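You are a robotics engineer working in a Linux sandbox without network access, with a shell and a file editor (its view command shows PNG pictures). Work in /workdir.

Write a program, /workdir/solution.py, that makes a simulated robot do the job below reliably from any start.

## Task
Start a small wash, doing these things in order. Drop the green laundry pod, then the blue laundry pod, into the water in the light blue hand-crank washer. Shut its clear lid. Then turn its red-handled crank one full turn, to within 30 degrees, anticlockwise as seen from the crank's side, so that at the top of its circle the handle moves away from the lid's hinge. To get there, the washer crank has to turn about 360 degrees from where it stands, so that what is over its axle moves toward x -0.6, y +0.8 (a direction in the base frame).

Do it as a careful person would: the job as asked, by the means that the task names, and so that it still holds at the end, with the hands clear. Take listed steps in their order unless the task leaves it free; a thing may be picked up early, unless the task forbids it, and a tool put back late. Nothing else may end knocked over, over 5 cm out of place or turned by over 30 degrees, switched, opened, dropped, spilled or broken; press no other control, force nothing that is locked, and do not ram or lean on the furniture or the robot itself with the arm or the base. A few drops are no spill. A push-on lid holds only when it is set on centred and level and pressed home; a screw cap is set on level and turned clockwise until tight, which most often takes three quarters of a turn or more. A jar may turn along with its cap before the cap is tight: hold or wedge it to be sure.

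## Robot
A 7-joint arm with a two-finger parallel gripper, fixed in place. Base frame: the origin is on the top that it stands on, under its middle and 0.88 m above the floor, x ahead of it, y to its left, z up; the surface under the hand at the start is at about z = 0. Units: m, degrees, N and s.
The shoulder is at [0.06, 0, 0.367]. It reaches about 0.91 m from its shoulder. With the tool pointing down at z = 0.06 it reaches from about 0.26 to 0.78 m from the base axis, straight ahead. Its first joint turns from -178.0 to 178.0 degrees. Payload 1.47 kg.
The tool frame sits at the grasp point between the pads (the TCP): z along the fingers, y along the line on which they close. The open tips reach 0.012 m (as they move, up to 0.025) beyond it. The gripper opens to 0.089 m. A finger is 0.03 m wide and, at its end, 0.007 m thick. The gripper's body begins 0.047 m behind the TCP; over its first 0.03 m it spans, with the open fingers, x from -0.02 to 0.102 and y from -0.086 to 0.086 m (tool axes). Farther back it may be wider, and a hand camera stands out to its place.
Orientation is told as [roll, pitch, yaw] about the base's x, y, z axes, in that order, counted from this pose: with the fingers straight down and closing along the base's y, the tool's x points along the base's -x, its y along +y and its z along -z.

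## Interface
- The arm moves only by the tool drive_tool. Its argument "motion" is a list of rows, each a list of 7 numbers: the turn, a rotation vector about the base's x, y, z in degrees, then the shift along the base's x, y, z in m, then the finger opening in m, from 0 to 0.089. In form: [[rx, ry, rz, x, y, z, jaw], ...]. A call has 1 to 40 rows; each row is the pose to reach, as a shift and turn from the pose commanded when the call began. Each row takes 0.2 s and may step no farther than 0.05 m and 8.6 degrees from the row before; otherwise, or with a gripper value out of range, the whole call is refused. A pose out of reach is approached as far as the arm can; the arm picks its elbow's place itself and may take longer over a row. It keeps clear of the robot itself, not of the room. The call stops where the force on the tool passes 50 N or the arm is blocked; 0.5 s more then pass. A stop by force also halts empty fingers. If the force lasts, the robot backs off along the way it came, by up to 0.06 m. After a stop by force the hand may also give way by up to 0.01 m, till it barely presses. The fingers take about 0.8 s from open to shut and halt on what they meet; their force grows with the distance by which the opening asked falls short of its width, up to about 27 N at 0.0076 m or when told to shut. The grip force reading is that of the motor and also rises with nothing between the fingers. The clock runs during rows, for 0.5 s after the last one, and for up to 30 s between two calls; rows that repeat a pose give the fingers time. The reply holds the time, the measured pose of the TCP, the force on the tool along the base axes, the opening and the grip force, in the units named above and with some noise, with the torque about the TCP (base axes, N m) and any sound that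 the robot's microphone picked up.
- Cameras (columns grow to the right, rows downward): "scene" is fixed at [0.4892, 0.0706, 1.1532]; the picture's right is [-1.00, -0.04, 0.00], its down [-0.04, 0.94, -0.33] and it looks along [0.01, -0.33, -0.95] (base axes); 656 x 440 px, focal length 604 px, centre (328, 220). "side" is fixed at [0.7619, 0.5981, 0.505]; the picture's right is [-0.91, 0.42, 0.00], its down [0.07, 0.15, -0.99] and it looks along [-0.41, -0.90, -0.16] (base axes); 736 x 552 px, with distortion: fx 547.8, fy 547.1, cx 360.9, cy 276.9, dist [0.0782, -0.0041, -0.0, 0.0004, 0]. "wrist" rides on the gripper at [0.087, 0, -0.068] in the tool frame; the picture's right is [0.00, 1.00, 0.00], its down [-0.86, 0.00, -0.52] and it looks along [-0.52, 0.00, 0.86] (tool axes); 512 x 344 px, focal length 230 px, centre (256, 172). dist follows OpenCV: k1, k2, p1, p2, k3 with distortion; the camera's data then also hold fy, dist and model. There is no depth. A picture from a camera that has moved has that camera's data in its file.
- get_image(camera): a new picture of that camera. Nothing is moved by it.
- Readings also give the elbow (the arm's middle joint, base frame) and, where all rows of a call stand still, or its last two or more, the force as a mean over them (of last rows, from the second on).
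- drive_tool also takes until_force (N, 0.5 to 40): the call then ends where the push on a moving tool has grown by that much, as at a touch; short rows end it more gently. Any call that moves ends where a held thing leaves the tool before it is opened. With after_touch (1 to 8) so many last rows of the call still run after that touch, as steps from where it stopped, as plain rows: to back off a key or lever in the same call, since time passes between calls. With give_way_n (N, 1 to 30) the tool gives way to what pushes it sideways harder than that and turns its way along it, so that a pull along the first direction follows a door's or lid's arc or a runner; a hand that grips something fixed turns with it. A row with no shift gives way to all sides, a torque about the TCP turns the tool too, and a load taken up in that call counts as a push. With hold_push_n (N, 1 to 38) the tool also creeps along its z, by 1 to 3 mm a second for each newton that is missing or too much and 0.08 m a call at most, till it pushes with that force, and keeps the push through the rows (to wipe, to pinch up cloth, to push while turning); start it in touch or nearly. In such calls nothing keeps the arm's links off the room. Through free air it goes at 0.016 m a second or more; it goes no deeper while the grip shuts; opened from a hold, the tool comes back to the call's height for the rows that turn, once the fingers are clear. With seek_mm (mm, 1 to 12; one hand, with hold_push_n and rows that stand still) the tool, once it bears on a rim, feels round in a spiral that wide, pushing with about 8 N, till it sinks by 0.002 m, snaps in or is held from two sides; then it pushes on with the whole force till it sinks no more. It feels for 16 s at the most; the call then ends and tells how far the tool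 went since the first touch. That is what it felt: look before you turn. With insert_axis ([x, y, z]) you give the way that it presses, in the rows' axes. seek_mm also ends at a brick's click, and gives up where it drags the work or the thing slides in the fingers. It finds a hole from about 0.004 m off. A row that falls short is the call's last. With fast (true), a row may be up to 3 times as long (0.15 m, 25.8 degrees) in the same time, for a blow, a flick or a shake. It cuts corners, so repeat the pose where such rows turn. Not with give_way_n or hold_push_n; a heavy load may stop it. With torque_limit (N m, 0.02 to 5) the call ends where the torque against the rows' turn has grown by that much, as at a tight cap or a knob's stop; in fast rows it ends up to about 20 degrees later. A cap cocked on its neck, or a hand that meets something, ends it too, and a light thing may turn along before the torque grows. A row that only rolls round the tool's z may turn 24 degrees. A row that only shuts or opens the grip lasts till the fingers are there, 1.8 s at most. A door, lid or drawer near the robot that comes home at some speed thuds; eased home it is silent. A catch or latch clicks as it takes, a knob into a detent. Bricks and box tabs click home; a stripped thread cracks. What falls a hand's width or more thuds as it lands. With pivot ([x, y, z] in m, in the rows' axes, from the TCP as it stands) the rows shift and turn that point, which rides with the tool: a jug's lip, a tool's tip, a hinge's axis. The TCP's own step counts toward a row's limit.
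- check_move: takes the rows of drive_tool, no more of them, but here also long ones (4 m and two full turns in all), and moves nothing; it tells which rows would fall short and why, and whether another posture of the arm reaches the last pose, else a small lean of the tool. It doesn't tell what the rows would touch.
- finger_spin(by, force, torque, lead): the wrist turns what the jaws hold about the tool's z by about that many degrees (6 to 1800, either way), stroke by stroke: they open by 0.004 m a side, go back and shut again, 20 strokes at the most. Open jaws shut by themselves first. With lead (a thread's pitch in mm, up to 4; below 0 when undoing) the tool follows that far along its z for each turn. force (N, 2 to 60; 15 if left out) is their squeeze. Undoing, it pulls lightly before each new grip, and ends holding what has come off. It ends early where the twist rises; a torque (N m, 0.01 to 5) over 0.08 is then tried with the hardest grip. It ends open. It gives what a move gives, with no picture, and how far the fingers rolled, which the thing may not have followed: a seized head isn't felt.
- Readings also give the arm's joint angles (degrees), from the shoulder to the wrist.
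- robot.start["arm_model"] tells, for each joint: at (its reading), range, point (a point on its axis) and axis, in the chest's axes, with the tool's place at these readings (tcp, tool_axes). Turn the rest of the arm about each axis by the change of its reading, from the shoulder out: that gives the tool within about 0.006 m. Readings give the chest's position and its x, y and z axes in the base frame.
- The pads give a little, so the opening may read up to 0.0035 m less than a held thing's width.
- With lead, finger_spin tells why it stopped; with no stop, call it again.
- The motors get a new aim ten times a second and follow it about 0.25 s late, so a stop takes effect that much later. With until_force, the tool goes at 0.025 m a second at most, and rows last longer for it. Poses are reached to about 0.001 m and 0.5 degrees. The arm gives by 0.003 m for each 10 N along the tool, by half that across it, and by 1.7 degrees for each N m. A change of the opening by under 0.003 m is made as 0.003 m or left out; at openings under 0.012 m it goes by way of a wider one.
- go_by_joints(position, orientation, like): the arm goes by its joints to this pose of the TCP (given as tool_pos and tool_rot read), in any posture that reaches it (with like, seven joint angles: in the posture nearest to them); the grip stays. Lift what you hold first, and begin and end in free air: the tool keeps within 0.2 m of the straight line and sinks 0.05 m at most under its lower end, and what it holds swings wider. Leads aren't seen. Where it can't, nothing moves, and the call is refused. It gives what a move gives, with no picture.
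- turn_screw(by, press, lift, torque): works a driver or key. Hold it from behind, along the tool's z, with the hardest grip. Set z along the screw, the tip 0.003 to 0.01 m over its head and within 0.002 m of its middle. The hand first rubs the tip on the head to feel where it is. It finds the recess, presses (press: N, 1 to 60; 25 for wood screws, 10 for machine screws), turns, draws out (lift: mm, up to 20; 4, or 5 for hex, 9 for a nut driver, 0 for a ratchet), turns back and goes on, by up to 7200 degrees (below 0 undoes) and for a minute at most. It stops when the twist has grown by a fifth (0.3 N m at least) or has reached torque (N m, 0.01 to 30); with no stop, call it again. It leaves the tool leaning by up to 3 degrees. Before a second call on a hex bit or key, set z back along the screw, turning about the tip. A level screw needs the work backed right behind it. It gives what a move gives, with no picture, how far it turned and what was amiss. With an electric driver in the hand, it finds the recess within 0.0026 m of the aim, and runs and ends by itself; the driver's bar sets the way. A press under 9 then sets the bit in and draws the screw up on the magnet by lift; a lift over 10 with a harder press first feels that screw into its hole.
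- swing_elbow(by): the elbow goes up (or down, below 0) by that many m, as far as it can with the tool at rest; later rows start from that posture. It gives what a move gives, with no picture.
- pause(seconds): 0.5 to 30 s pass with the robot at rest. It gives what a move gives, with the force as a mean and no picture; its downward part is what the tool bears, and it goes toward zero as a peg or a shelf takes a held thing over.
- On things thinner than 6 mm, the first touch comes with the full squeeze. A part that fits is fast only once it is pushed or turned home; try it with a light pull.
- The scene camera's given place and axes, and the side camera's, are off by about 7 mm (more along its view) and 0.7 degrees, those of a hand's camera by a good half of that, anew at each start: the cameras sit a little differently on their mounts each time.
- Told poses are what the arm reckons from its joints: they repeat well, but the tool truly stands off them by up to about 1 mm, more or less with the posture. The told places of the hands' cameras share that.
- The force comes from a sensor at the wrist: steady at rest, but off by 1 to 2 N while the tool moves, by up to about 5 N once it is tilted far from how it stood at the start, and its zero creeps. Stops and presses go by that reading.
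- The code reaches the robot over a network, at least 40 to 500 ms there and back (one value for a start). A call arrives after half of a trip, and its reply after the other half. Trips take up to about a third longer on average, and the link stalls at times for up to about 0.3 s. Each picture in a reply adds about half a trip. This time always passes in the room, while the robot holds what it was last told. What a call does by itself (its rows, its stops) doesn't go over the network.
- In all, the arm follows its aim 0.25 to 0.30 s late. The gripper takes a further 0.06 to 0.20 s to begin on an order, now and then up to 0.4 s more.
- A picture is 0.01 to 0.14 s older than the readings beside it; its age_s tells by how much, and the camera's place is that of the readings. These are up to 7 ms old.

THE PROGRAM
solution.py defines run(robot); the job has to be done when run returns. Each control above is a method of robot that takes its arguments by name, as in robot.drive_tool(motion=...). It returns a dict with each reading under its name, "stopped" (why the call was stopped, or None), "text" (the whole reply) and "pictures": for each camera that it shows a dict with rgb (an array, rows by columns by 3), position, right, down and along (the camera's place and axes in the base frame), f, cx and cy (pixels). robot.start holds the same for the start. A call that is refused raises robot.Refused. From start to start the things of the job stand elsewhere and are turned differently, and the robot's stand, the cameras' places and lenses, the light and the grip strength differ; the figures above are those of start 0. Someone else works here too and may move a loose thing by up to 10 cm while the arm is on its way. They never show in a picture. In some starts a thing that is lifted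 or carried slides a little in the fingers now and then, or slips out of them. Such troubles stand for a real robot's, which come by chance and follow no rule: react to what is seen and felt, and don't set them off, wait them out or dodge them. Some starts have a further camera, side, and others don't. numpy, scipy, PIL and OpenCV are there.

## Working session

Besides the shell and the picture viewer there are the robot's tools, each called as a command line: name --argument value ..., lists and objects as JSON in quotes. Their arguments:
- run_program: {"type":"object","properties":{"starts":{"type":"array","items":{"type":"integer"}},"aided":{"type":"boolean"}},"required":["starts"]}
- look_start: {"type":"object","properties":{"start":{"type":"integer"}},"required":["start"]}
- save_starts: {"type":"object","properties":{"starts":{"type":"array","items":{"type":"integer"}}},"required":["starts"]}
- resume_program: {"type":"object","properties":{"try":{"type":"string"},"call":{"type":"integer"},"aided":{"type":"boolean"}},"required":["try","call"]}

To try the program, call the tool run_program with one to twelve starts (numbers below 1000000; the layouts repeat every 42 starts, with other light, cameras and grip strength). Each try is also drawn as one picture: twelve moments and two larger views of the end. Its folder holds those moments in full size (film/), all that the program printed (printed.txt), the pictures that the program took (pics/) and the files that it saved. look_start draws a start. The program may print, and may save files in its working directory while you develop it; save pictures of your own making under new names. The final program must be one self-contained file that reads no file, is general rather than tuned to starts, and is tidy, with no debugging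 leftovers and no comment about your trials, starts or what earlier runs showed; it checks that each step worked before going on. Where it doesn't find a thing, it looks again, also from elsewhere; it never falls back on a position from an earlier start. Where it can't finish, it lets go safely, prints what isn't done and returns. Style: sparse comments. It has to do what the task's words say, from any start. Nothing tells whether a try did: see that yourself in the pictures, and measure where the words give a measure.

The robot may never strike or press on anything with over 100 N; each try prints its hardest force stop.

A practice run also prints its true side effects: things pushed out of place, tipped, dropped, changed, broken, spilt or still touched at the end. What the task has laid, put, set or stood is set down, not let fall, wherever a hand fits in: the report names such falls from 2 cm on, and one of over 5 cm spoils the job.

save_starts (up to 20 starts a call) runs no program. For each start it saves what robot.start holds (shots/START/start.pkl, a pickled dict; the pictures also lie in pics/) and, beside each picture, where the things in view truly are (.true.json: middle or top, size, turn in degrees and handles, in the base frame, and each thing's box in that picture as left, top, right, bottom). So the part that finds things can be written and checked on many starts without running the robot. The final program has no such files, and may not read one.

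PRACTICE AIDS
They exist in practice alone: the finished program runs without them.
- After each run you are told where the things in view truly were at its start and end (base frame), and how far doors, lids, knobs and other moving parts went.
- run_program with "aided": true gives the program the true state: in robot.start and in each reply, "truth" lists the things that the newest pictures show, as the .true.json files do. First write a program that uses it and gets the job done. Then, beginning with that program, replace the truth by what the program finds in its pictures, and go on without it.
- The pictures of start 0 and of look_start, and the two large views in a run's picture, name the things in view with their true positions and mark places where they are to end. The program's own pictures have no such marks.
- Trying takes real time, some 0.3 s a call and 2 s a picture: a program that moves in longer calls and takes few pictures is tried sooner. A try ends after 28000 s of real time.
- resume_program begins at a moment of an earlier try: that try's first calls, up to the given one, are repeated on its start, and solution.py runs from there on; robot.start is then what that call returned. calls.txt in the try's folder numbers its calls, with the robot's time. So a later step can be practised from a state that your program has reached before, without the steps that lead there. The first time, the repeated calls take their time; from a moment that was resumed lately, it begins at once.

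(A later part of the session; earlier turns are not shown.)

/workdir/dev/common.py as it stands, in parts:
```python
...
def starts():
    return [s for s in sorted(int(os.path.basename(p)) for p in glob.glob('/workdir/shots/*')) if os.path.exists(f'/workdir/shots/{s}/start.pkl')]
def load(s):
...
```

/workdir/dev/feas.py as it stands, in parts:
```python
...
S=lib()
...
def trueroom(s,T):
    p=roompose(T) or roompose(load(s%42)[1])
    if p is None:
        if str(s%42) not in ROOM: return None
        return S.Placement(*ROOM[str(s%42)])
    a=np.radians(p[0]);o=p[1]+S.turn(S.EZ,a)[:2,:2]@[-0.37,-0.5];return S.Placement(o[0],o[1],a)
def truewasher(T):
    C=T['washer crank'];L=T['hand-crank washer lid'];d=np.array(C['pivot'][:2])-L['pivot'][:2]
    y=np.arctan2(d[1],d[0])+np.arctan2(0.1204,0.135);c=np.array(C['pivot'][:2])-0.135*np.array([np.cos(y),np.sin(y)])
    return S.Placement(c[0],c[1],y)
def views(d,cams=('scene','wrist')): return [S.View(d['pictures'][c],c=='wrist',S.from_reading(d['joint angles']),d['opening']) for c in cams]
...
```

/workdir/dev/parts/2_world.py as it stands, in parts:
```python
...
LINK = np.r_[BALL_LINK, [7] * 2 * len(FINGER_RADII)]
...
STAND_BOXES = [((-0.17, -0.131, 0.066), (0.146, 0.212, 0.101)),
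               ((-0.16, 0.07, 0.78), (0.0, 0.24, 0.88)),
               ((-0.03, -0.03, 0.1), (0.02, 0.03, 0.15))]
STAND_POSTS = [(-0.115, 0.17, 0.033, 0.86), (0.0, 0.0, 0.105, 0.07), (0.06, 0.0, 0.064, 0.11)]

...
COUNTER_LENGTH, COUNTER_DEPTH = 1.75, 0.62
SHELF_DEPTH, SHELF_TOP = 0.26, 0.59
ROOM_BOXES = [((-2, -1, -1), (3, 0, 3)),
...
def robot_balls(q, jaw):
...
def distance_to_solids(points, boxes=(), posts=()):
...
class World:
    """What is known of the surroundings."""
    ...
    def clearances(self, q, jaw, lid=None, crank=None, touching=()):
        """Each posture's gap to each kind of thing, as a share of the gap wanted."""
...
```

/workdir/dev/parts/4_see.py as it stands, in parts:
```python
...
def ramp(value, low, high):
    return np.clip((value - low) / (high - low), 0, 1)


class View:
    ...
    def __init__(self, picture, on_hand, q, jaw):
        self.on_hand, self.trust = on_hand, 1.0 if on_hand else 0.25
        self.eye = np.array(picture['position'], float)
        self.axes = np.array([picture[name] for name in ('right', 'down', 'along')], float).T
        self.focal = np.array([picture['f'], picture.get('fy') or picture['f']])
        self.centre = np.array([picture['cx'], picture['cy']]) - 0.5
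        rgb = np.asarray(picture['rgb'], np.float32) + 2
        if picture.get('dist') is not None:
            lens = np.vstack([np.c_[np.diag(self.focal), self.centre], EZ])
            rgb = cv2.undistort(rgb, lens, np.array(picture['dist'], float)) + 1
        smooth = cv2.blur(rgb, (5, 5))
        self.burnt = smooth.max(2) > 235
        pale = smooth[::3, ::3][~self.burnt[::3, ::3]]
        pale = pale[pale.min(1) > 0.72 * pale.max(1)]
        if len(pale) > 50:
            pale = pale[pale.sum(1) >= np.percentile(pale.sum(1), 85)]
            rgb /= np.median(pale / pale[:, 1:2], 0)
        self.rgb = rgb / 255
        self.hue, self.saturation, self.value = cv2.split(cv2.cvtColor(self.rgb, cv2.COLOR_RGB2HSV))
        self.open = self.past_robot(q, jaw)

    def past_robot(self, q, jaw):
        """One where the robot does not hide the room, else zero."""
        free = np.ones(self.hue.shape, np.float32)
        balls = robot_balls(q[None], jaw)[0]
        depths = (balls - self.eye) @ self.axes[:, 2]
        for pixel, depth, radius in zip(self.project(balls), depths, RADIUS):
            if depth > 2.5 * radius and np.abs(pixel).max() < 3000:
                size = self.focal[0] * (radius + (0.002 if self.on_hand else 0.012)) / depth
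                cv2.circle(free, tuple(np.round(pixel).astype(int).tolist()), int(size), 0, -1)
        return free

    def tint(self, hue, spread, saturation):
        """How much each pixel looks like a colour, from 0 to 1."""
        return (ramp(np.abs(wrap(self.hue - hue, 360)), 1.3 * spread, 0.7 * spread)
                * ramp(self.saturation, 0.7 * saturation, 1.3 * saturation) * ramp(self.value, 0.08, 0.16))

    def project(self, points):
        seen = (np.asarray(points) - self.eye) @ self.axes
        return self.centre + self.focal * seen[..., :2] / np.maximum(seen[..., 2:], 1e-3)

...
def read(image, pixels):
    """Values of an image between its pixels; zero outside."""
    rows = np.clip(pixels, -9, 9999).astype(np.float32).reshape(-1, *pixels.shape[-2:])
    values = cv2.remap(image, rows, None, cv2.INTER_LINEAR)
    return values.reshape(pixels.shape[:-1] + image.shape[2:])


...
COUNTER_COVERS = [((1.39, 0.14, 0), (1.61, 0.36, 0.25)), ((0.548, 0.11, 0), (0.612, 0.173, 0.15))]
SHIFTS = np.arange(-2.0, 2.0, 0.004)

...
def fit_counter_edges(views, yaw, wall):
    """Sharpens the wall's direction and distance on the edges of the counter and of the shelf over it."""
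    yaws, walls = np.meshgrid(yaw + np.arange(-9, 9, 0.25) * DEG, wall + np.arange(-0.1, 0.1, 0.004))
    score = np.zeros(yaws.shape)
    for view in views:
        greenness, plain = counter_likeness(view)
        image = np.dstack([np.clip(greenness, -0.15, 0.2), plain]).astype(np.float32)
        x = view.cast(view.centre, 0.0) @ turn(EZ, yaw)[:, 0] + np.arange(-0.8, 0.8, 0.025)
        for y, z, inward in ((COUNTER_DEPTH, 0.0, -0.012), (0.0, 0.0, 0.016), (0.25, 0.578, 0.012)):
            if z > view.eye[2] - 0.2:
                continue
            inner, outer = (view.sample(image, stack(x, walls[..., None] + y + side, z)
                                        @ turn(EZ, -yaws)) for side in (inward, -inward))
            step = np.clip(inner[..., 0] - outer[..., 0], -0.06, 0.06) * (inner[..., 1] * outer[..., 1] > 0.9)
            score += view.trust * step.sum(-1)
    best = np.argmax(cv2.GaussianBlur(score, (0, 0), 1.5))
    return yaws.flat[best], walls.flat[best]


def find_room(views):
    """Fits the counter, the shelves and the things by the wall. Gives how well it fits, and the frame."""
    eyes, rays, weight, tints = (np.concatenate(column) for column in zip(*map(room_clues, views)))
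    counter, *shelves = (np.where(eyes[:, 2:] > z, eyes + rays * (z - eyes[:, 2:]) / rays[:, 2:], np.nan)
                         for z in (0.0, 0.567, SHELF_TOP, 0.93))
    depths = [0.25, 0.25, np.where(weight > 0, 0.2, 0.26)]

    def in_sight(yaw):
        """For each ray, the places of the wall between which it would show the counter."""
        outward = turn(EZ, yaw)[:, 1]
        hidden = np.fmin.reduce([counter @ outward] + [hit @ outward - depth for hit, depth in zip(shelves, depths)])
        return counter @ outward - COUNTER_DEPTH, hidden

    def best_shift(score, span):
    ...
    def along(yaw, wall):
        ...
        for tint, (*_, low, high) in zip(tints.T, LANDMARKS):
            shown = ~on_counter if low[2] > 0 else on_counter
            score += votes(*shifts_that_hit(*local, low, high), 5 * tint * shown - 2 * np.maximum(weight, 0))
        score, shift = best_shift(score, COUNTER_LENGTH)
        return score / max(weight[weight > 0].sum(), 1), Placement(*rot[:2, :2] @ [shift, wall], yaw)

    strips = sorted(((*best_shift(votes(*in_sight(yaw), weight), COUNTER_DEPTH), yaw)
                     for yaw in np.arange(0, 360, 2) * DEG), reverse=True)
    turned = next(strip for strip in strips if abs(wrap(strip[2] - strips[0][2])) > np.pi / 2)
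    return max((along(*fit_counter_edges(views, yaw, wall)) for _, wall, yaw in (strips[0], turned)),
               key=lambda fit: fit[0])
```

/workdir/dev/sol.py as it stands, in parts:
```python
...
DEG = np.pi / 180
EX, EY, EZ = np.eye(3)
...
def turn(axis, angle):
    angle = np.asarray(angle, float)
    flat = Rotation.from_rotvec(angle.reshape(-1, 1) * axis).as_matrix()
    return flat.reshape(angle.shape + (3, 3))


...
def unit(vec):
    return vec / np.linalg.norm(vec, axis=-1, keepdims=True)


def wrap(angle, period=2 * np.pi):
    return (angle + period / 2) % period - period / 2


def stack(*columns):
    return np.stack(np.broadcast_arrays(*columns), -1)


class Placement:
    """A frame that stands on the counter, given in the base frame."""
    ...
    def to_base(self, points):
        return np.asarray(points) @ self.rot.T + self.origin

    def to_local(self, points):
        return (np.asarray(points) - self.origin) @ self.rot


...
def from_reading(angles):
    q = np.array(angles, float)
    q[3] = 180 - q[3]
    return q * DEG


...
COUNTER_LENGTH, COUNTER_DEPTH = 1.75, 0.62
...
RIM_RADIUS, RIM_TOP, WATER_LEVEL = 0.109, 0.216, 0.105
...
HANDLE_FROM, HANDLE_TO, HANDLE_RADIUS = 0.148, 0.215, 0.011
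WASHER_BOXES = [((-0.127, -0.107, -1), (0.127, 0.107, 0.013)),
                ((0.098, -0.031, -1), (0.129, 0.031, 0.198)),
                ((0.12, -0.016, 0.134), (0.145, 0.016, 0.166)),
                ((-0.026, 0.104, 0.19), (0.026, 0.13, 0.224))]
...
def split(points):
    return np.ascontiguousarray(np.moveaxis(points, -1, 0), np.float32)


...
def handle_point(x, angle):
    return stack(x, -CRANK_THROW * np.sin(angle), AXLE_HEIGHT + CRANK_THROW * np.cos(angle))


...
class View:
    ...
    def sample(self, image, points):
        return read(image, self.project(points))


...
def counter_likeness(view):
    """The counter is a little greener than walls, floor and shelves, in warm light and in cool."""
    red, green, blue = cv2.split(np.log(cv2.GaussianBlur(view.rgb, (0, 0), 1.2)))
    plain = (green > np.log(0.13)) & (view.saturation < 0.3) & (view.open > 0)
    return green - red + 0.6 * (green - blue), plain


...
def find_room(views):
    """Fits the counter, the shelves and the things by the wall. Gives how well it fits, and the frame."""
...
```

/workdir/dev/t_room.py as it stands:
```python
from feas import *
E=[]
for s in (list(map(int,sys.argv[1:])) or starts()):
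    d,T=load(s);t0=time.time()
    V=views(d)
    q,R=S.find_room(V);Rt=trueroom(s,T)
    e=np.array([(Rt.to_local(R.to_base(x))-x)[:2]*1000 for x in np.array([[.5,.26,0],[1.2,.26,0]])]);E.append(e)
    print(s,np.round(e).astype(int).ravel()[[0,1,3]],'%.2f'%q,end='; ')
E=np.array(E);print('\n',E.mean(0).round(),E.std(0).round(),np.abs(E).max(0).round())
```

View /workdir/dev/a.png

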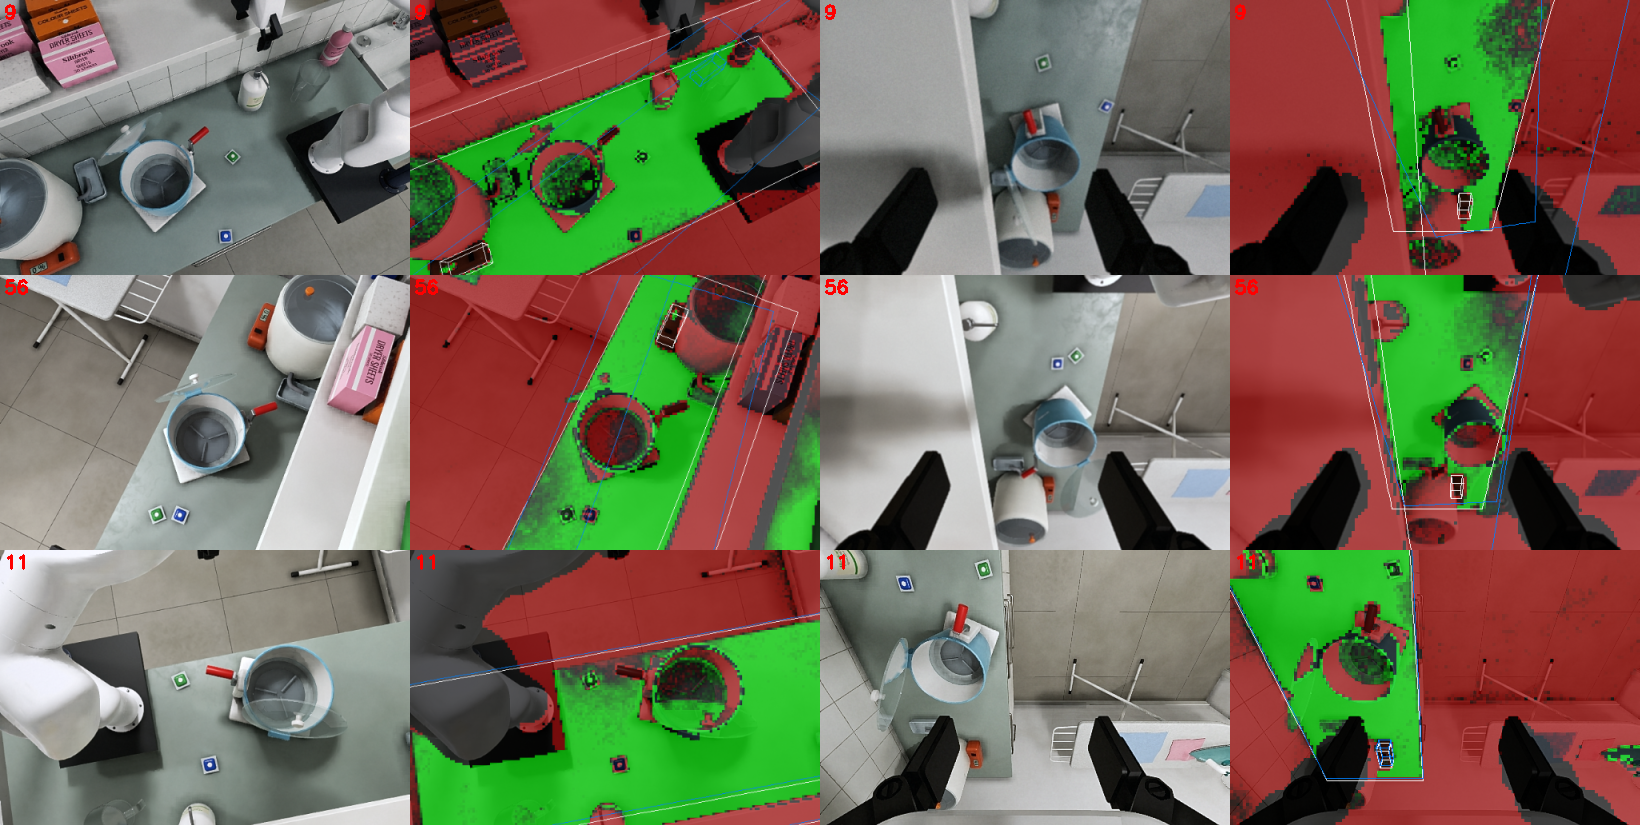

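```bash
cd /workdir/dev; cat > shelf.py <<'E'
from feas import *
rows=[]
for s in starts():
    d,T=load(s);R=trueroom(s,T)
    for v in views(d):
        e=R.to_local(v.eye)
        if e[2]<.63: continue
        g,pl=S.counter_likeness(v);im=np.dstack([np.clip(g,-.15,.2),pl]).astype(np.float32)
        ys=np.arange(.19,.30,.001);x=np.arange(.3,1.4,.01);k=(e[2]-.59)*.012
        a,b=(v.sample(im,R.to_base(S.stack(x,ys[:,None]+o,.59))) for o in(k,-k))
        st=(np.clip(a[...,0]-b[...,0],-.1,.1)*(a[...,1]*b[...,1]>.9));n=(a[...,1]>.9).sum(1).max();st=st.sum(1)
        if n>15 and st.max()>.04*n: rows.append((v.on_hand,s,(e[1]-.25)/(e[2]-.59),e[2],ys[np.argmax(cv2.GaussianBlur(st[None],(0,0),2))]))
for r in sorted(rows,key=lambda r:(r[0],r[2])): print('W' if r[0] else 's',r[1],'slope %.2f z %.2f y %.3f'%r[2:],end=' | ')
E
OMP_NUM_THREADS=1 python shelf.py
```

```text
s 43 slope -0.06 z 1.18 y 0.276 | s 17 slope -0.03 z 1.21 y 0.237 | s 78 slope -0.03 z 1.27 y 0.258 | s 53 slope -0.03 z 1.15 y 0.260 | s 19 slope -0.03 z 1.25 y 0.235 | s 7 slope -0.03 z 1.19 y 0.264 | s 20 slope -0.01 z 1.13 y 0.240 | s 81 slope 0.01 z 1.22 y 0.250 | s 40 slope 0.02 z 1.20 y 0.236 | s 80 slope 0.03 z 1.21 y 0.246 | s 1 slope 0.05 z 1.24 y 0.239 | s 71 slope 0.05 z 1.21 y 0.237 | s 60 slope 0.06 z 1.22 y 0.252 | s 31 slope 0.07 z 1.18 y 0.245 | s 79 slope 0.09 z 1.25 y 0.234 | s 5 slope 0.10 z 1.25 y 0.238 | s 56 slope 0.14 z 1.19 y 0.238 | s 55 slope 0.14 z 1.26 y 0.260 | s 30 slope 0.14 z 1.25 y 0.247 | s 14 slope 0.15 z 1.17 y 0.247 | s 33 slope 0.16 z 1.24 y 0.247 | s 29 slope 0.16 z 1.22 y 0.240 | s 10 slope 0.17 z 1.20 y 0.246 | s 74 slope 0.19 z 1.19 y 0.250 | s 21 slope 0.20 z 1.29 y 0.237 | s 75 slope 0.20 z 1.26 y 0.242 | s 95 slope 0.23 z 1.16 y 0.257 | s 62 slope 0.24 z 1.18 y 0.242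 | s 82 slope 0.29 z 1.20 y 0.245 | s 36 slope 0.31 z 1.28 y 0.251 | s 65 slope 0.32 z 1.27 y 0.255 | s 27 slope 0.34 z 1.28 y 0.252 | s 76 slope 0.38 z 1.21 y 0.237 | s 45 slope 0.40 z 1.20 y 0.250 | s 13 slope 0.40 z 1.27 y 0.257 | s 72 slope 0.40 z 1.23 y 0.241 | s 3 slope 0.41 z 1.20 y 0.252 | s 4 slope 0.41 z 1.19 y 0.251 | s 42 slope 0.42 z 1.17 y 0.252 | s 35 slope 0.44 z 1.24 y 0.251 | s 44 slope 0.46 z 1.21 y 0.262 | s 26 slope 0.47 z 1.16 y 0.262 | s 46 slope 0.48 z 1.21 y 0.276 | s 12 slope 0.50 z 1.24 y 0.279 | s 15 slope 0.50 z 1.19 y 0.283 | s 69 slope 0.51 z 1.28 y 0.283 | s 2 slope 0.51 z 1.21 y 0.278 | s 67 slope 0.52 z 1.17 y 0.282 | s 61 slope 0.54 z 1.25 y 0.289 | s 25 slope 0.57 z 1.16 y 0.281 | s 0 slope 0.57 z 1.15 y 0.282 | s 22 slope 0.58 z 1.16 y 0.299 | s 68 slope 0.62 z 1.14 y 0.299 | W 9 slope 0.12 z 0.68 y 0.238 | W 56 slope 0.28 z 0.73 y 0.247 | W 65 slope 0.34 z 0.73 y 0.247 | W 2 slope 0.52 z 0.69 y 0.260 | W 69 slope 0.69 z 0.72 y 0.279 | W 72 slope 0.75 z 0.70 y 0.282 | W 35 slope 0.86 z 0.65 y 0.275 | W 38 slope 0.88 z 0.68 y 0.284 | W 57 slope 0.95 z 0.68 y 0.290 | W 12 slope 1.06 z 0.66 y 0.288 | 
```

```bash
cd /workdir/dev; python - <<'E'
p='parts/2_world.py';s=open(p).read()
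s=s.replace("SHELF_DEPTH, SHELF_TOP = 0.26, 0.59","SHELF_DEPTH, SHELF_TOP = 0.245, 0.59")
open(p,'w').write(s)
p='parts/4_see.py';s=open(p).read()
s=s.replace("depths = [0.25, 0.25, np.where(weight > 0, 0.2, 0.26)]","depths = [SHELF_DEPTH - 0.003 - slack * np.sign(weight) for slack in (0.015, 0.015, 0.03)]")
s=s.replace("(0.25, 0.578, 0.012)","(SHELF_DEPTH - 0.003, 0.578, 0.012)")
a=s.index("    turned = next(")
s=s[:a]+'''    tried = []
    for _, wall, yaw in strips:
        if len(tried) < 5 and all(abs(wrap(yaw - other)) > 9 * DEG for other, _ in tried):
            tried.append((yaw, wall))
    return max((along(*fit_counter_edges(views, *strip)) for strip in tried), key=lambda fit: fit[0])
'''
open(p,'w').write(s)
E
cat > t_start.py <<'E'
from feas import *
for s in starts():
    d,T=load(s);w=S.World();w.room=trueroom(s,T);w.washer=truewasher(T);q=S.from_reading(d['joint angles'])
    c={k:round(float(v[0]),2) for k,v in w.clearances(q[None],.089).items() if v[0]<.6}
    if c:
        b=w.room.to_local(S.robot_balls(q[None],.089)[0]);g=S.distance_to_solids(b,S.ROOM_BOXES,S.ROOM_POSTS)-S.RADIUS;i=g.argmin()
        print(s,c,'gap %.3f link'%g[i],S.LINK[i],b[i].round(2),d['joint angles'])
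    if (q<S.Q_LOW).any() or (q>S.Q_HIGH).any(): print(s,'limits',d['joint angles'])
E
OMP_NUM_THREADS=1 python t_start.py & OMP_NUM_THREADS=1 python t_room.py; wait
```

```text
0 {'room': 0.55} gap 0.020 link 3 [0.41 0.31 0.61] [53.8, -36.6, -24.3, 99.7, -15.6, 113.6, -152.5]
3 {'room': 0.31} gap 0.011 link 3 [0.44 0.31 0.61] [63.2, -37.8, -25.9, 99.5, -17.1, 114.4, -145.0]
4 {'room': 0.11} gap 0.004 link 4 [0.55 0.24 0.86] [-54.1, -20.3, 4.9, 88.3, 1.9, 112.1, 131.2]
7 {'stand': -0.33} gap 0.127 link 7 [0.75 0.38 0.64] [-35.6, -33.8, 18.3, 100.2, 10.9, 111.7, 163.9]
9 {'room': 0.03} gap 0.001 link 5 [0.73 0.26 0.86] [-36.9, -14.0, -5.3, 82.3, -1.1, 111.6, 137.8]
14 {'room': 0.16} gap 0.006 link 3 [0.43 0.3  0.6 ] [62.4, -39.1, -25.7, 100.0, -17.5, 115.1, -145.7]
15 {'room': 0.47} gap 0.012 link 7 [0.69 0.27 0.6 ] [-39.1, -32.2, -0.3, 106.1, -0.1, 106.1, 140.6]
19 {'room': 0.2} gap 0.007 link 3 [0.48 0.3  0.6 ] [77.8, -35.3, -41.9, 90.1, -25.2, 115.3, -149.8]
21 {'stand': -0.6} gap 0.093 link 3 [0.6  0.37 0.67] [93.0, -7.4, 6.3, 76.0, 0.9, 111.3, -80.5]
26 {'room': 0.43} gap 0.016 link 3 [0.46 0.3  0.63] [63.4, -26.4, -28.8, 98.7, -12.7, 104.4, -146.1]
35 {'room': 0.04} gap 0.001 link 7 [0.73 0.26 0.59] [-40.3, -29.5, -2.7, 100.2, -1.4, 109.3, 137.0]
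42 {'room': 0.55} gap 0.020 link 3 [0.41 0.31 0.61] [53.8, -36.6, -24.3, 99.7, -15.5, 113.6, -152.5]
47 {'room': 0.12} gap 0.004 link 3 [0.64 0.3  0.6 ] [111.2, -52.9, -39.8, 82.9, -44.4, 133.0, -129.2]
51 {'room': 0.27} gap 0.006 link 7 [0.71 0.18 0.6 ] [-54.9, -13.8, 2.6, 83.6, 0.7, 110.3, 127.8]
53 {'stand': -0.06} gap 0.157 link 7 [0.7  0.41 0.64] [-33.2, -32.6, 15.3, 100.3, 8.8, 111.2, 163.0]
56 {'room': -0.1} gap -0.004 link 5 [0.61 0.29 0.91] [-50.4, -18.8, 0.7, 75.9, 0.4, 122.8, 130.3]
61 {'room': 0.5} gap 0.018 link 3 [0.39 0.31 0.61] [48.2, -37.4, -25.4, 99.6, -16.6, 114.1, -159.5]
65 {'room': 0.15} gap 0.005 link 5 [0.62 0.3  0.91] [-51.1, -19.0, 2.7, 76.1, 1.0, 122.9, 131.9]
69 {'stand': 0.46, 'room': -0.3} gap -0.011 link 5 [0.85 0.28 0.9 ] [-41.8, -24.3, 14.1, 81.6, 6.8, 121.8, 154.8]
91 {'room': 0.48} gap 0.017 link 3 [0.55 0.3  0.63] [78.4, -25.4, -37.3, 87.0, -16.4, 112.7, -142.7]
0 [-12  -3   3] 0.99; 1 [9 3 0] 0.92; 2 [ 3 14  5] 0.93; 3 [-7  7  4] 1.00; 4 [-4  9  3] 1.00; 5 [-2  0  0] 0.92; 7 [15 10  7] 0.87; 9 [  9 -22 -10] 1.11; 10 [10 -6  7] 0.95; 11 [-26  -6   6] 0.91; 12 [-8 -4 -4] 0.98; 13 [-9  1  4] 0.91; 14 [-10   4   4] 0.97; 15 [5 0 3] 1.06; 16 [4 1 7] 1.03; 17 [10 -4 -4] 0.89; 18 [-15  -4  -1] 0.81; 19 [-9 -3  0] 0.94; 20 [12  3 -3] 0.91; 21 [1 0 0] 0.98; 22 [4 7 1] 1.00; 23 [-5  5  8] 0.91; 24 [ 2  2 14] 0.94; 25 [ -8 -20  -1] 0.94; 26 [ -2 -12   0] 1.09; 27 [3 5 2] 0.91; 29 [-5  9 12] 1.00; 30 [-1  4  7] 0.97; 31 [-1  9 12] 0.86; 32 [-6  8  8] 1.06; 33 [-6  4  4] 0.94; 34 [0 7 1] 1.00; 35 [ 8  4 -2] 0.99; 36 [2 0 0] 0.99; 37 [-3  4  7] 0.93; 38 [ -5 -18  -6] 0.99; 39 [1 3 0] 1.08; 40 [ 8  3 -3] 0.92; 42 [-10   4   4] 0.96; 43 [-4  1  7] 0.95; 44 [-18   8   8] 0.97; 45 [-13   6  -3] 1.02; 46 [-7 -8  4] 0.95; 47 [17  7  4] 1.03; 49 [-13 -10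 -13] 0.96; 51 [-7 11  2] 1.16; 52 [-10   0   0] 0.97; 53 [ 14 -14  -1] 0.91; 54 [-2 15  9] 1.03; 55 [-6  8  8] 0.98; 56 [675 167 161] 0.61; 57 [-13   0  -3] 1.05; 58 [6 4 4] 0.90; 59 [-10   8   8] 1.00; 60 [-11   8  11] 1.06; 61 [-11   7   4] 0.96; 62 [-2 -4 -4] 0.94; 63 [-4 -1  5] 0.94; 64 [-7  7  4] 0.95; 65 [-10   6  18] 1.00; 66 [ 1 11  8] 1.01; 67 [ -5 -24   0] 0.98; 68 [-9  3  6] 1.04; 69 [5 1 7] 0.98; 71 [ 5 -1 -4] 1.00; 72 [-5  1  4] 1.01; 73 [-28  11   5] 0.87; 74 [23  1  4] 0.94; 75 [4 7 1] 0.94; 76 [-2 -4 -4] 1.06; 77 [-12  -4   2] 0.91; 78 [ 0  3 -3] 0.81; 79 [12  0  0] 0.94; 80 [-20   5  11] 0.90; 81 [-11  11   8] 0.92; 82 [-10  -4  -4] 0.98; 91 [-1  6  3] 0.98; 95 [-2  4  4] 0.91; 
 [[  6.   4.]
 [-12.   5.]] [[77. 20.]
 [82. 19.]] [[675. 167.]
 [725. 161.]]
```

```bash
cd /workdir/dev; sed -i 's/((-0.16, 0.07, 0.78), (0.0, 0.24, 0.88))/((-0.15, 0.07, 0.79), (-0.015, 0.23, 0.88))/; s/(-0.115, 0.17, 0.033, 0.86)/(-0.115, 0.17, 0.031, 0.86)/' parts/2_world.py
cat > dbg.py <<'E'
from feas import *
import inspect
src=inspect.getsource(S.find_room).replace("    return max((along(","    for t in tried: e=fit_counter_edges(views,*t);print(np.degrees(t[0]),t[1],np.degrees(e[0]),e[1],along(*e)[0])\n    print(strips[:3],along(0,-.5))\n    return max((along(")
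exec(src,S.__dict__)
d,T=load(56);S.find_room(views(d));print(trueroom(56,T).origin)
E
OMP_NUM_THREADS=1 python dbg.py
```

```text
0.0 -0.49599999999999866 0.7500000000000001 -0.4439999999999985 0.3441079744895057
194.0 -0.05999999999999828 185.0 -0.09199999999999822 0.5785591768328007
10.0 -0.5519999999999987 1.7499999999999993 -0.4559999999999985 0.40005027343177724
204.0 -0.023999999999998245 195.0 0.03200000000000189 0.19872382630356933
184.0 -0.16399999999999837 180.5 -0.1799999999999983 0.6122124465821945
[(np.float64(2040.5182900447921), np.float64(-0.49599999999999866), np.float64(0.0)), (np.float64(2010.8365244031665), np.float64(-0.5119999999999987), np.float64(0.03490658503988659)), (np.float64(2001.47391624045), np.float64(-0.48399999999999865), np.float64(6.2482787221397))] (np.float64(1.023114600699289), <sol.Placement object at 0x7f4bf2d8fad0>)
[-0.37 -0.5   0.  ]
```

```bash
cd /workdir/dev; python - <<'E'
p='parts/4_see.py';s=open(p).read()
a=s.index("        for y, z, inward in");b=s.index("    best = np.argmax(cv2.GaussianBlur(score")
s=s[:a]+'''        eye = turn(EZ, yaws)[..., 1] @ view.eye
        back = walls
        for z in SHELF_LEVELS:
            if z < view.eye[2] - 0.02:
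                back = np.maximum(back, eye + (walls + SHELF_DEPTH - 0.003 - eye) * view.eye[2] / (view.eye[2] - z))
        for y, inward in ((walls + COUNTER_DEPTH, -0.012), (back, 0.016)):
            inner, outer = (view.sample(image, stack(x, y[..., None] + side, 0) @ turn(EZ, -yaws))
                            for side in (inward, -inward))
            step = np.clip(inner[..., 0] - outer[..., 0], -0.06, 0.06) * (inner[..., 1] * outer[..., 1] > 0.9)
            score += view.trust * step.sum(-1)
'''+s[b:]
s=s.replace("for z in (0.0, 0.567, SHELF_TOP, 0.93))","for z in (0.0, *SHELF_LEVELS))").replace("SHIFTS = np.arange","SHELF_LEVELS = (0.567, SHELF_TOP, 0.93)\nSHIFTS = np.arange")
s=s.replace("wall + np.arange(-0.1, 0.1, 0.004)","wall + np.arange(-0.09, 0.09, 0.003)")
open(p,'w').write(s)
E
OMP_NUM_THREADS=1 python t_room.py $(ls ../shots | sort -n | awk 'NR%2' | grep -vxE '6|8|28|41') & OMP_NUM_THREADS=1 python t_room.py $(ls ../shots | sort -n | awk 'NR%2==0' | grep -vxE '6|8|28|41') > o.txt; wait; cat o.txt
```

```text
0 [-10 -12   0] 0.99; 2 [3 4 7] 0.93; 4 [-1 -2  1] 0.98; 7 [12  5  5] 0.87; 10 [11  6  9] 0.95; 12 [-8 -4 -4] 0.98; 14 [-6  1  1] 0.97; 16 [4 1 7] 1.03; 18 [-16   1   1] 0.80; 20 [12  2 -4] 0.91; 22 [1 5 2] 1.00; 24 [ 2  3 15] 0.94; 26 [-3 -8  4] 1.09; 29 [-8  8 14] 0.99; 31 [-7  3 12] 0.86; 33 [-6  3  3] 0.94; 35 [ 9  2 -1] 0.99; 37 [-3  1  4] 0.93; 39 [1 5 2] 1.07; 42 [-10   3   3] 0.96; 44 [-18   7   7] 0.97; 46 [-7 -5  7] 0.95; 49 [-16 -23 -11] 0.96; 52 [-9 -3  0] 0.97; 54 [-2 14  8] 1.03; 56 [-12  -4   2] 1.02; 58 [6 4 4] 0.90; 60 [-7  6  9] 1.06; 62 [ -6 -15  -3] 0.94; 64 [-6  6  6] 0.95; 66 [1 9 6] 1.02; 68 [-9  3  6] 1.04; 71 [ 2 -4 -4] 1.00; 73 [-24  12   6] 0.87; 75 [ 3 -2  1] 0.94; 77 [-13  -3   0] 0.91; 79 [13 -3  0] 0.94; 81 [-10   8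   8] 0.92; 91 [-1  5  2] 0.98; 
 [[-3.  1.]
 [-4.  4.]] [[9. 7.]
 [9. 5.]] [[24. 23.]
 [24. 15.]]
1 [6 0 0] 0.92; 3 [-3  3  0] 1.00; 5 [ 2 -4 -4] 0.91; 9 [  8 -16  -4] 1.12; 11 [ -2 -15  -3] 0.92; 13 [-9  1  4] 0.91; 15 [5 0 3] 1.06; 17 [ 9 -2 -5] 0.88; 19 [-9 -6 -3] 0.94; 21 [ 1 -3 -3] 0.98; 23 [-6  6  6] 0.91; 25 [ -8 -29  -1] 0.93; 27 [4 4 4] 0.91; 30 [0 3 9] 0.97; 32 [-6  7  7] 1.06; 34 [1 6 3] 1.00; 36 [ 5  1 -2] 0.99; 38 [ -5 -18  -6] 0.99; 40 [ 8  1 -5] 0.92; 43 [-4 -2  4] 0.96; 45 [-12   1  -5] 1.02; 47 [17  6  3] 1.03; 51 [-9  6  3] 1.16; 53 [13  0 -3] 0.91; 55 [-6 15 15] 0.98; 57 [-12  -4  -4] 1.05; 59 [-9  5  8] 1.00; 61 [-11   9   6] 0.96; 63 [-7 -4  5] 0.95; 65 [-6 -3  9] 1.03; 67 [ -1 -33  -8] 0.99; 69 [4 1 4] 0.98; 72 [-4 -3  3] 1.02; 74 [19  0  3] 0.95; 76 [ -1 -10  -7] 1.06; 78 [ 0  1 -5] 0.81; 80 [-20   3   9] 0.90; 82 [-10  -5  -5] 0.98; 95 [-3  6  3] 0.90; 
 [[-1. -2.]
 [-2.  1.]] [[8. 9.]
 [8. 5.]] [[20. 33.]
 [20. 15.]]
```

```bash
cd /workdir/dev
cat > parts/5_things.py <<'E'
# ---------------------------------------------------------------- finding the washer and the pods

RIM_INSIDE, PLATE_TOP = 0.102, 0.012
PLATE_CORNERS = np.array([(0.125, 0.105), (-0.125, 0.105), (-0.125, -0.105), (0.125, -0.105)])
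MOUNT_DOUBT = np.array([0.004] * 3 + [0.4 * DEG] * 3)
POD_TINTS = {'green': (125, 28, 0.38), 'blue': (225, 16, 0.48)}
POD_SEEN_AT = 0.011


def washer_features(view):
    """Pictures in which the rim, the handle and the foot plate are high."""
    red, green, blue = cv2.split(np.log(view.rgb + 0.03))
    return (np.clip(0.5 * (blue + green) - red, 0, 0.45), 0.5 * np.clip(red - np.maximum(green, blue), 0, 1.2),
            0.5 * np.minimum(red, blue))


def find_washer(views, room):
    """A rough place from the rim's ring and the red handle; None if either is not seen."""
    cell = 0.004
    grid = room.to_base(stack(*np.meshgrid(np.arange(-0.1, COUNTER_LENGTH, cell),
                                           np.arange(-0.1, COUNTER_DEPTH + 0.15, cell)), RIM_TOP))
    radius = cell * np.hypot(*np.mgrid[-32:33, -32:33])
    rim, inside = (np.exp(-0.5 * ((radius - middle) / 0.004) ** 2) for middle in (RIM_INSIDE + 0.003, 0.088))
    ring = rim / rim.sum() - inside / inside.sum()
    scores = [cv2.filter2D(view.sample(np.minimum(washer_features(view)[0], 0.3) * view.open, grid), -1, ring)
              for view in views]
    total = sum(cv2.dilate(score, np.ones((3, 3) if view.on_hand else (9, 9))) for score, view in zip(scores, views))
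    best = grid.reshape(-1, 3)[np.argmax(cv2.GaussianBlur(total, (0, 0), 1))]
    nearby = np.linalg.norm(grid - best, axis=2) < 0.045
    peaks = [(score[nearby].max(), grid[nearby][np.argmax(score[nearby])]) for score in scores]
    seen = [(view, strength, centre - RIM_TOP * EZ) for view, (strength, centre) in zip(views, peaks) if strength > 0.045]
    if not seen:
        return None
    yaws = np.arange(0, 360, 1.0) * DEG
    handle = handle_point(np.linspace(0.165, 0.205, 5), 0.0) @ turn(EZ, -yaws)
    red = sum(view.sample(cv2.GaussianBlur(view.tint(358, 9, 0.45), (0, 0), 2), handle + centre).mean(1)
              for view, _, centre in seen)
    if red.max() < 0.25:
        return None
    centre = np.average([centre for *_, centre in seen], 0, [strength * view.trust for view, strength, _ in seen])
    return Placement(centre[0], centre[1], yaws[np.argmax(np.convolve(np.tile(red, 3), np.ones(5), 'same')[360:720])])


def washer_outlines(eye, crank):
    """Points on the washer's edges as seen from an eye, the way to each edge's high side, and its feature."""
    around = np.linspace(0, 2 * np.pi, 72, endpoint=False)
    outward = stack(np.cos(around), np.sin(around), 0)
    axis = handle_point(np.linspace(HANDLE_FROM + 0.012, HANDLE_TO - 0.008, 9), crank)
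    flank = unit(np.cross(axis - eye, EX))
    corners = np.c_[PLATE_CORNERS, [PLATE_TOP] * 4]
    sides = [(np.linspace(a, b, 16)[1:-1], unit(np.cross(EZ, b - a))) for a, b in zip(corners, np.roll(corners, -1, 0))]
    points = [RIM_INSIDE * outward + RIM_TOP * EZ, axis + HANDLE_RADIUS * flank, axis - HANDLE_RADIUS * flank]
    ways = [outward, -flank, flank]
    for side, inward in sides:
        shows_its_face = (side[0] - eye) @ inward > 0
        points.append(side - PLATE_TOP * EZ * shows_its_face)
        ways.append(np.tile(inward, (len(side), 1)))
    kinds = np.repeat([0, 1, 1, 2, 2, 2, 2], [len(part) for part in points])
    points = np.concatenate(points)
    sight = points[:, None] + (eye - points)[:, None] * np.linspace(0, 1, 60)[:, None]
    hidden = distance_to_solids(sight, WASHER_BOXES[1:2], [(0.0, 0.0, RIM_RADIUS, RIM_TOP)]).min(1) < 0.004
    return points, np.concatenate(ways), kinds, ~hidden | (kinds == 0)


def match_edges(view, features, washer, crank, reach):
    """Looks across each expected edge for the real one, up to `reach` metres away."""
    points, ways, kinds, in_sight = washer_outlines(washer.to_local(view.eye), crank)
    at = view.project(washer.to_base(points))
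    along = view.project(washer.to_base(points + 1e-3 * np.where(kinds[:, None] == 1, EX, np.cross(EZ, ways)))) - at
    normal = unit(along[:, ::-1] * [1, -1])
    normal *= np.sign(((view.project(washer.to_base(points + 1e-3 * ways)) - at) * normal).sum(1, keepdims=True))
    span = max(2.5, reach * view.focal[0] / np.linalg.norm(washer.to_base(RIM_TOP * EZ) - view.eye))
    offsets = np.arange(-span - 1.5, span + 1.6, 0.25)
    line = at[:, None] + normal[:, None] * offsets[:, None]
    profile = np.choose(kinds[:, None], [read(image, line) for image in features])
    step = (profile[:, 12:] - profile[:, :-12]) * (read(view.open, line).min(1, keepdims=True) > 0.9)
    offsets = offsets[6:-6]
    near_top = np.maximum(step - 0.7 * step.max(1, keepdims=True), 0)
    near_top *= np.abs(offsets - offsets[step.argmax(1), None]) < 2.5
    shift = near_top @ offsets / (near_top.sum(1) + 1e-9)
    in_sight &= read(view.open, at[None])[0] > 0.9
    return {'found': at + normal * shift[:, None], 'normal': normal, 'kinds': kinds, 'in_sight': in_sight,
            'weight': in_sight * ramp(step.max(1), 0.04, 0.15) * np.array([1.0, 1.3, 0.6])[kinds]}


class WasherFit:
    """The washer's place, its crank's angle and the wrist camera's mounting error, fitted to edges."""

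    def __init__(self, views, washer, crank, mount, mount_doubt, reach):
        features = [washer_features(view) for view in views]
        first = np.r_[washer.origin[:2], washer.yaw, crank, mount]
        doubt = np.r_[0.05, 0.05, 0.5, 12 * DEG, mount_doubt]

        def misses(x):
            washer = Placement(*x[:3])
            for view, match in zip(views, matches):
                view.remount(x[4:])
                points = washer.to_base(washer_outlines(match['eye'], x[3])[0])
                yield ((view.project(points) - match['found']) * match['normal']).sum(1)

        def residuals(scaled):
            weighted = [np.arcsinh(miss / 0.7) * match['weight'] * 0.4
                        for miss, match in zip(misses(first + scaled * doubt), matches)]
            return np.concatenate(weighted + [scaled])

        scaled = np.zeros(10)
        for span in (reach, 0.6 * reach, 0.006, 0.004):
            x = first + scaled * doubt
            matches = []
            for view, images in zip(views, features):
                view.remount(x[4:])
                matches.append(match_edges(view, images, Placement(*x[:3]), x[3], span))
                matches[-1]['eye'] = Placement(*x[:3]).to_local(view.eye)
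            scaled = least_squares(residuals, scaled, diff_step=None, max_nfev=12).x
        x = first + scaled * doubt
        self.washer, self.crank, self.mount = Placement(*x[:3]), x[3], x[4:]
        self.matches, self.misses = matches, list(misses(x))
        good = np.concatenate([(np.abs(miss) < 1.5) & (match['weight'] > 0.2) for miss, match in zip(self.misses, matches)])
        kinds, in_sight = (np.concatenate([match[key] for match in matches]) for key in ('kinds', 'in_sight'))
        self.matched = np.bincount(kinds, good)
        self.share = self.matched / np.maximum(np.bincount(kinds, in_sight), 1)
E
python - <<'E'
p='parts/4_see.py';s=open(p).read()
s=s.replace("""        self.eye = np.array(picture['position'], float)
        self.axes = np.array([picture[name] for name in ('right', 'down', 'along')], float).T
""","""        self.told_eye = self.eye = np.array(picture['position'], float)
        self.told_axes = self.axes = np.array([picture[name] for name in ('right', 'down', 'along')], float).T
""")
s=s.replace("    def past_robot(","""    def remount(self, error):
        \"\"\"Corrects the wrist camera's told pose by a shift and a turn in its own axes.\"\"\"
        if self.on_hand:
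            self.eye = self.told_eye + self.told_axes @ error[:3]
            self.axes = self.told_axes @ Rotation.from_rotvec(error[3:]).as_matrix()

    def past_robot(""")
open(p,'w').write(s)
E
cat > t_wash.py <<'E'
from feas import *
A=[];B=[];M=[]
for s in (list(map(int,sys.argv[1:])) or starts()):
    d,T=load(s);t0=time.time();V=views(d);R=trueroom(s,T);Wt=truewasher(T)
    W=S.find_washer(V,R)
    if W is None: print(s,'NONE');continue
    er=lambda W:np.r_[(W.origin-Wt.origin)[:2]*1000,np.degrees(S.wrap(W.yaw-Wt.yaw))]
    F=S.WasherFit(V[1:],W,0,np.zeros(6),S.MOUNT_DOUBT,.015);A.append(er(W));B.append(er(F.washer))
    if np.abs(A[-1]).max()>11 or np.abs(B[-1]).max()>11: print(s,er(W).round(),er(F.washer).round(),round(np.degrees(F.crank)),F.share.round(2),'%.1f'%(time.time()-t0))
    M.append([np.where(F.matches[0]['weight']>.4,F.misses[0]*np.linalg.norm(V[1].eye-Wt.origin-[0,0,.15])/.23,np.nan)][0])
print(np.std(A,0).round(1),np.std(B,0).round(1),np.mean(B,0).round(1))
M=np.array(M);print([np.nanmedian(M[:,a:b]).round(1) for a,b in zip([0,72,81,90,104,118,132],[72,81,90,104,118,132,146])])
E
OMP_NUM_THREADS=1 python t_wash.py
```

```text
0 [ 1. -5. -2.] [-14.   9.   0.] -1 [0.93 1.   0.28] 0.5
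1 [-6.  3. -0.] [-18.  -6.  -1.] 5 [0.93 1.   0.27] 0.7
2 [-4.  1. -1.] [-16.  -0.  -2.] 5 [0.89 1.   0.62] 0.6
5 [ 3.  2. -0.] [-19.   5.  -1.] -4 [0.86 1.   0.63] 0.6
7 [-12.   6.  -1.] [-19.   6.  -1.] 6 [0.56 1.   0.65] 0.6
9 [ -5. -21.  -3.] [-18. -18.  -1.] 3 [0.88 1.   0.24] 0.5
10 [-8.  9.  1.] [-19.   8.  -0.] -3 [1.   1.   0.67] 0.5
11 [-9.  3.  0.] [-16.   7.  -0.] 1 [1.   0.89 0.  ] 0.4
13 [-10.   6.  -0.] [-18.   7.  -0.] -2 [0.93 0.94 0.32] 0.5
14 [-8.  4.  0.] [-17.   2.   1.] -2 [0.88 0.89 0.19] 0.5
15 [-2.  5.  1.] [-12.  -5.   1.] 3 [0.88 0.89 0.24] 0.6
16 [-9. -2.  2.] [-15.  -1.   2.] 4 [0.93 0.89 0.18] 0.5
17 [1. 8. 0.] [-6. 18. -0.] 4 [0.92 1.   0.17] 0.5
18 [-14.  12.  -2.] [-19.  11.  -1.] -2 [0.67 0.94 0.07] 0.4
19 [-11.  -3.   2.] [-18.   3.  -0.] 2 [0.92 1.   0.38] 0.5
21 [-1.  5. -1.] [-12.   7.  -2.] -3 [1.   1.   0.46] 0.4
22 [-6.  7.  0.] [-14.   9.  -1.] 2 [0.89 1.   0.14] 0.5
23 [-14.  10.   0.] [-16.  10.  -1.] 2 [0.7  1.   0.48] 0.3
24 [-14.  14.  -1.] [-21.   7.  -2.] 3 [0.89 1.   0.55] 0.4
25 [ 2. -1. -1.] [-16.   8.  -1.] -5 [0.88 1.   0.7 ] 0.5
26 [-11.  -3.  -2.] [-17.   6.   2.] 4 [0.75 0.89 0.24] 0.5
27 [-10.  -2.   3.] [-12.   1.   1.] 0 [0.85 1.   0.59] 0.4
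29 [-17.  12.   2.] [-20.  13.  -1.] -6 [0.76 0.89 0.19] 0.4
30 [ 2. 13.  1.] [-8. 19. -0.] 1 [1. 1. 0.] 0.4
31 [-3.  8.  0.] [-8. 16.  1.] 3 [0.82 1.   0.31] 0.5
33 [-10.  -1.   0.] [-18.   2.   1.] 4 [0.88 0.94 0.24] 0.5
35 [  5. -14.   4.] [  0. -10.  -1.] -8 [0.84 0.83 0.18] 0.4
36 [-7.  2.  0.] [-18. -10.  -1.] -4 [0.92 1.   0.41] 0.4
37 [-7. -5. -1.] [-16.   4.  -1.] -3 [0.9  1.   0.16] 0.4
38 [-0. -4. -0.] [-11.  -7.  -0.] 1 [0.94 1.   0.06] 0.4
39 [-5. 10.  1.] [-17.  14.  -1.] 3 [0.85 0.88 0.19] 0.4
42 [ 7. -2. -2.] [-15.   7.  -0.] -3 [0.86 1.   0.28] 0.7
43 [-13.  -4.  -2.] [-21.  11.   1.] 4 [0.9  0.94 0.18] 0.7
44 [-12.  11.   0.] [-22.  10.  -2.] 3 [0.85 1.   0.5 ] 0.8
45 [-15.   4.  -1.] [-16.   6.  -1.] 1 [0.81 0.94 0.06] 0.7
46 [-19.   9.   1.] [-26.   5.   0.] 7 [0.78 1.   0.23] 0.7
49 [-13. -11.   1.] [-19. -12.  -0.] 4 [0.86 1.   0.63] 0.5
52 [-9.  2.  1.] [-14.  -9.  -1.] -4 [0.89 1.   0.33] 0.4
53 [2. 3. 1.] [-11.  -2.   0.] 2 [0.72 1.   0.06] 0.5
54 [-11.   3.   2.] [-12.   5.   0.] 0 [0.86 1.   0.18] 0.4
55 [ 4. 18. -0.] [-2. 18. -1.] 0 [0.91 0.   0.52] 0.5
56 [-7.  7. -1.] [-15.  -3.  -0.] -3 [0.97 1.   0.71] 0.5
57 [-9. -1.  2.] [-14.  -3.  -0.] 1 [0.94 0.94 0.12] 0.4
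58 [-5. -5.  2.] [-12.  -1.   2.] 0 [0.76 0.83 0.18] 0.4
59 [ 2. 21. -1.] [ 1. 15. -0.] 3 [0.94 0.89 0.06] 0.3
60 [ 5. 19. -0.] [ 6. 20. -1.] 5 [0.97 1.   0.38] 0.4
61 [-15.   3.   1.] [-23.   7.  -1.] 2 [0.83 1.   0.19] 0.5
62 [-14.  -3.   0.] [-20.   7.   0.] 1 [0.92 0.94 0.  ] 0.4
64 [-11.   8.   1.] [-18.   8.  -1.] 3 [0.82 1.   0.18] 0.4
65 [-10.  -6.   1.] [-13.  -6.  -7.] 0 [0.76 0.   0.43] 0.4
66 [-7. 12.  0.] [-15.  12.  -0.] 6 [0.78 1.   0.26] 0.4
67 [-9.  6.  1.] [-17.   8.  -0.] -3 [0.99 1.   0.67] 0.4
71 [-9. -6.  0.] [-17.  -8.  -0.] 2 [1.   0.94 0.06] 0.5
73 [-3.  9. -0.] [-13.   3.  -1.] 1 [1.   1.   0.27] 0.4
74 [-4.  4. -1.] [-16.   3.  -4.] -2 [0.39 1.   0.47] 0.5
75 [-5.  6.  2.] [-20.  -1.  -0.] 2 [0.82 1.   0.12] 0.4
76 [ -3. -10.  -0.] [-13.   6.   1.] -3 [0.89 1.   0.21] 0.4
77 [-7.  3.  2.] [-6. 11. -6.] 0 [0.77 0.   0.29] 0.5
78 [-8. -8. -1.] [-15. -10.   0.] -2 [1.   1.   0.24] 0.4
79 [-11.   2.   2.] [-21.   8.   2.] -2 [0.72 1.   0.19] 0.5
80 [-10.  10.   2.] [-13.  16.  -0.] -4 [0.89 0.89 0.19] 0.4
81 [-12.  12.  -1.] [-12.   8.  -1.] 5 [0.81 1.   0.52] 0.3
82 [-3.  3.  1.] [-17.   5.  -1.] 1 [0.77 1.   0.21] 0.5
91 [-9.  7. -1.] [-14.   6.  -2.] 7 [0.51 1.   0.5 ] 0.4
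95 [-12.  -4.  -4.] [-18.   1.  -0.] 0 [0.85 1.   0.19] 0.5
[6.  7.2 1.4] [6.3 7.9 1.6] [-13.4   3.9  -0.4]
[np.float64(-1.2), np.float64(0.0), np.float64(-0.0), np.float64(-6.3), np.float64(-1.8), np.float64(-5.5), np.float64(-5.7)]
```

```bash
cd /workdir/dev; cat > dims.py <<'E'
from feas import *
from scipy.optimize import least_squares
D=[]
for s in starts():
    d,T=load(s);W=truewasher(T)
    for v in views(d): D.append((v,S.washer_features(v),W))
def setp(p):
    S.RIM_INSIDE,S.RIM_TOP,S.PLATE_TOP=p[:3];S.PLATE_CORNERS=np.array([(p[3],p[4]),(p[5],p[4]),(p[5],p[6]),(p[3],p[6])]);S.HANDLE_RADIUS=p[7];S.AXLE_HEIGHT=p[8]
p=np.array([.102,.216,.012,.125,.105,-.125,-.105,.011,.15])
for it in range(3):
    setp(p);Ms=[S.match_edges(v,f,W,0.,.016 if it<2 else .012) for v,f,W in D]
    import copy
    def res(p):
        setp(p);out=[]
        for (v,f,W),m in zip(D,Ms):
            P=W.to_base(S.washer_outlines(W.to_local(v.eye),0.)[0]);r=((v.project(P)-m['found'])*m['normal']).sum(1)
            w=m['weight']
            J=m['normal']*w[:,None];r=np.arcsinh(r/2)*w
            out.append(r*(1 if v.on_hand else .4))
        return np.concatenate(out)
    p=least_squares(res,p,x_scale=.01,max_nfev=4).x;print(p.round(4),flush=True)
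E
OMP_NUM_THREADS=1 python dims.py
```

```text
[ 0.1072  0.2101  0.0106  0.1234  0.0995 -0.1243 -0.0997  0.0112  0.1481]
[ 0.1077  0.2096  0.0102  0.1235  0.0992 -0.1244 -0.0994  0.0112  0.148 ]
[ 0.1077  0.2096  0.0097  0.1235  0.0992 -0.1245 -0.0995  0.0113  0.148 ]
```

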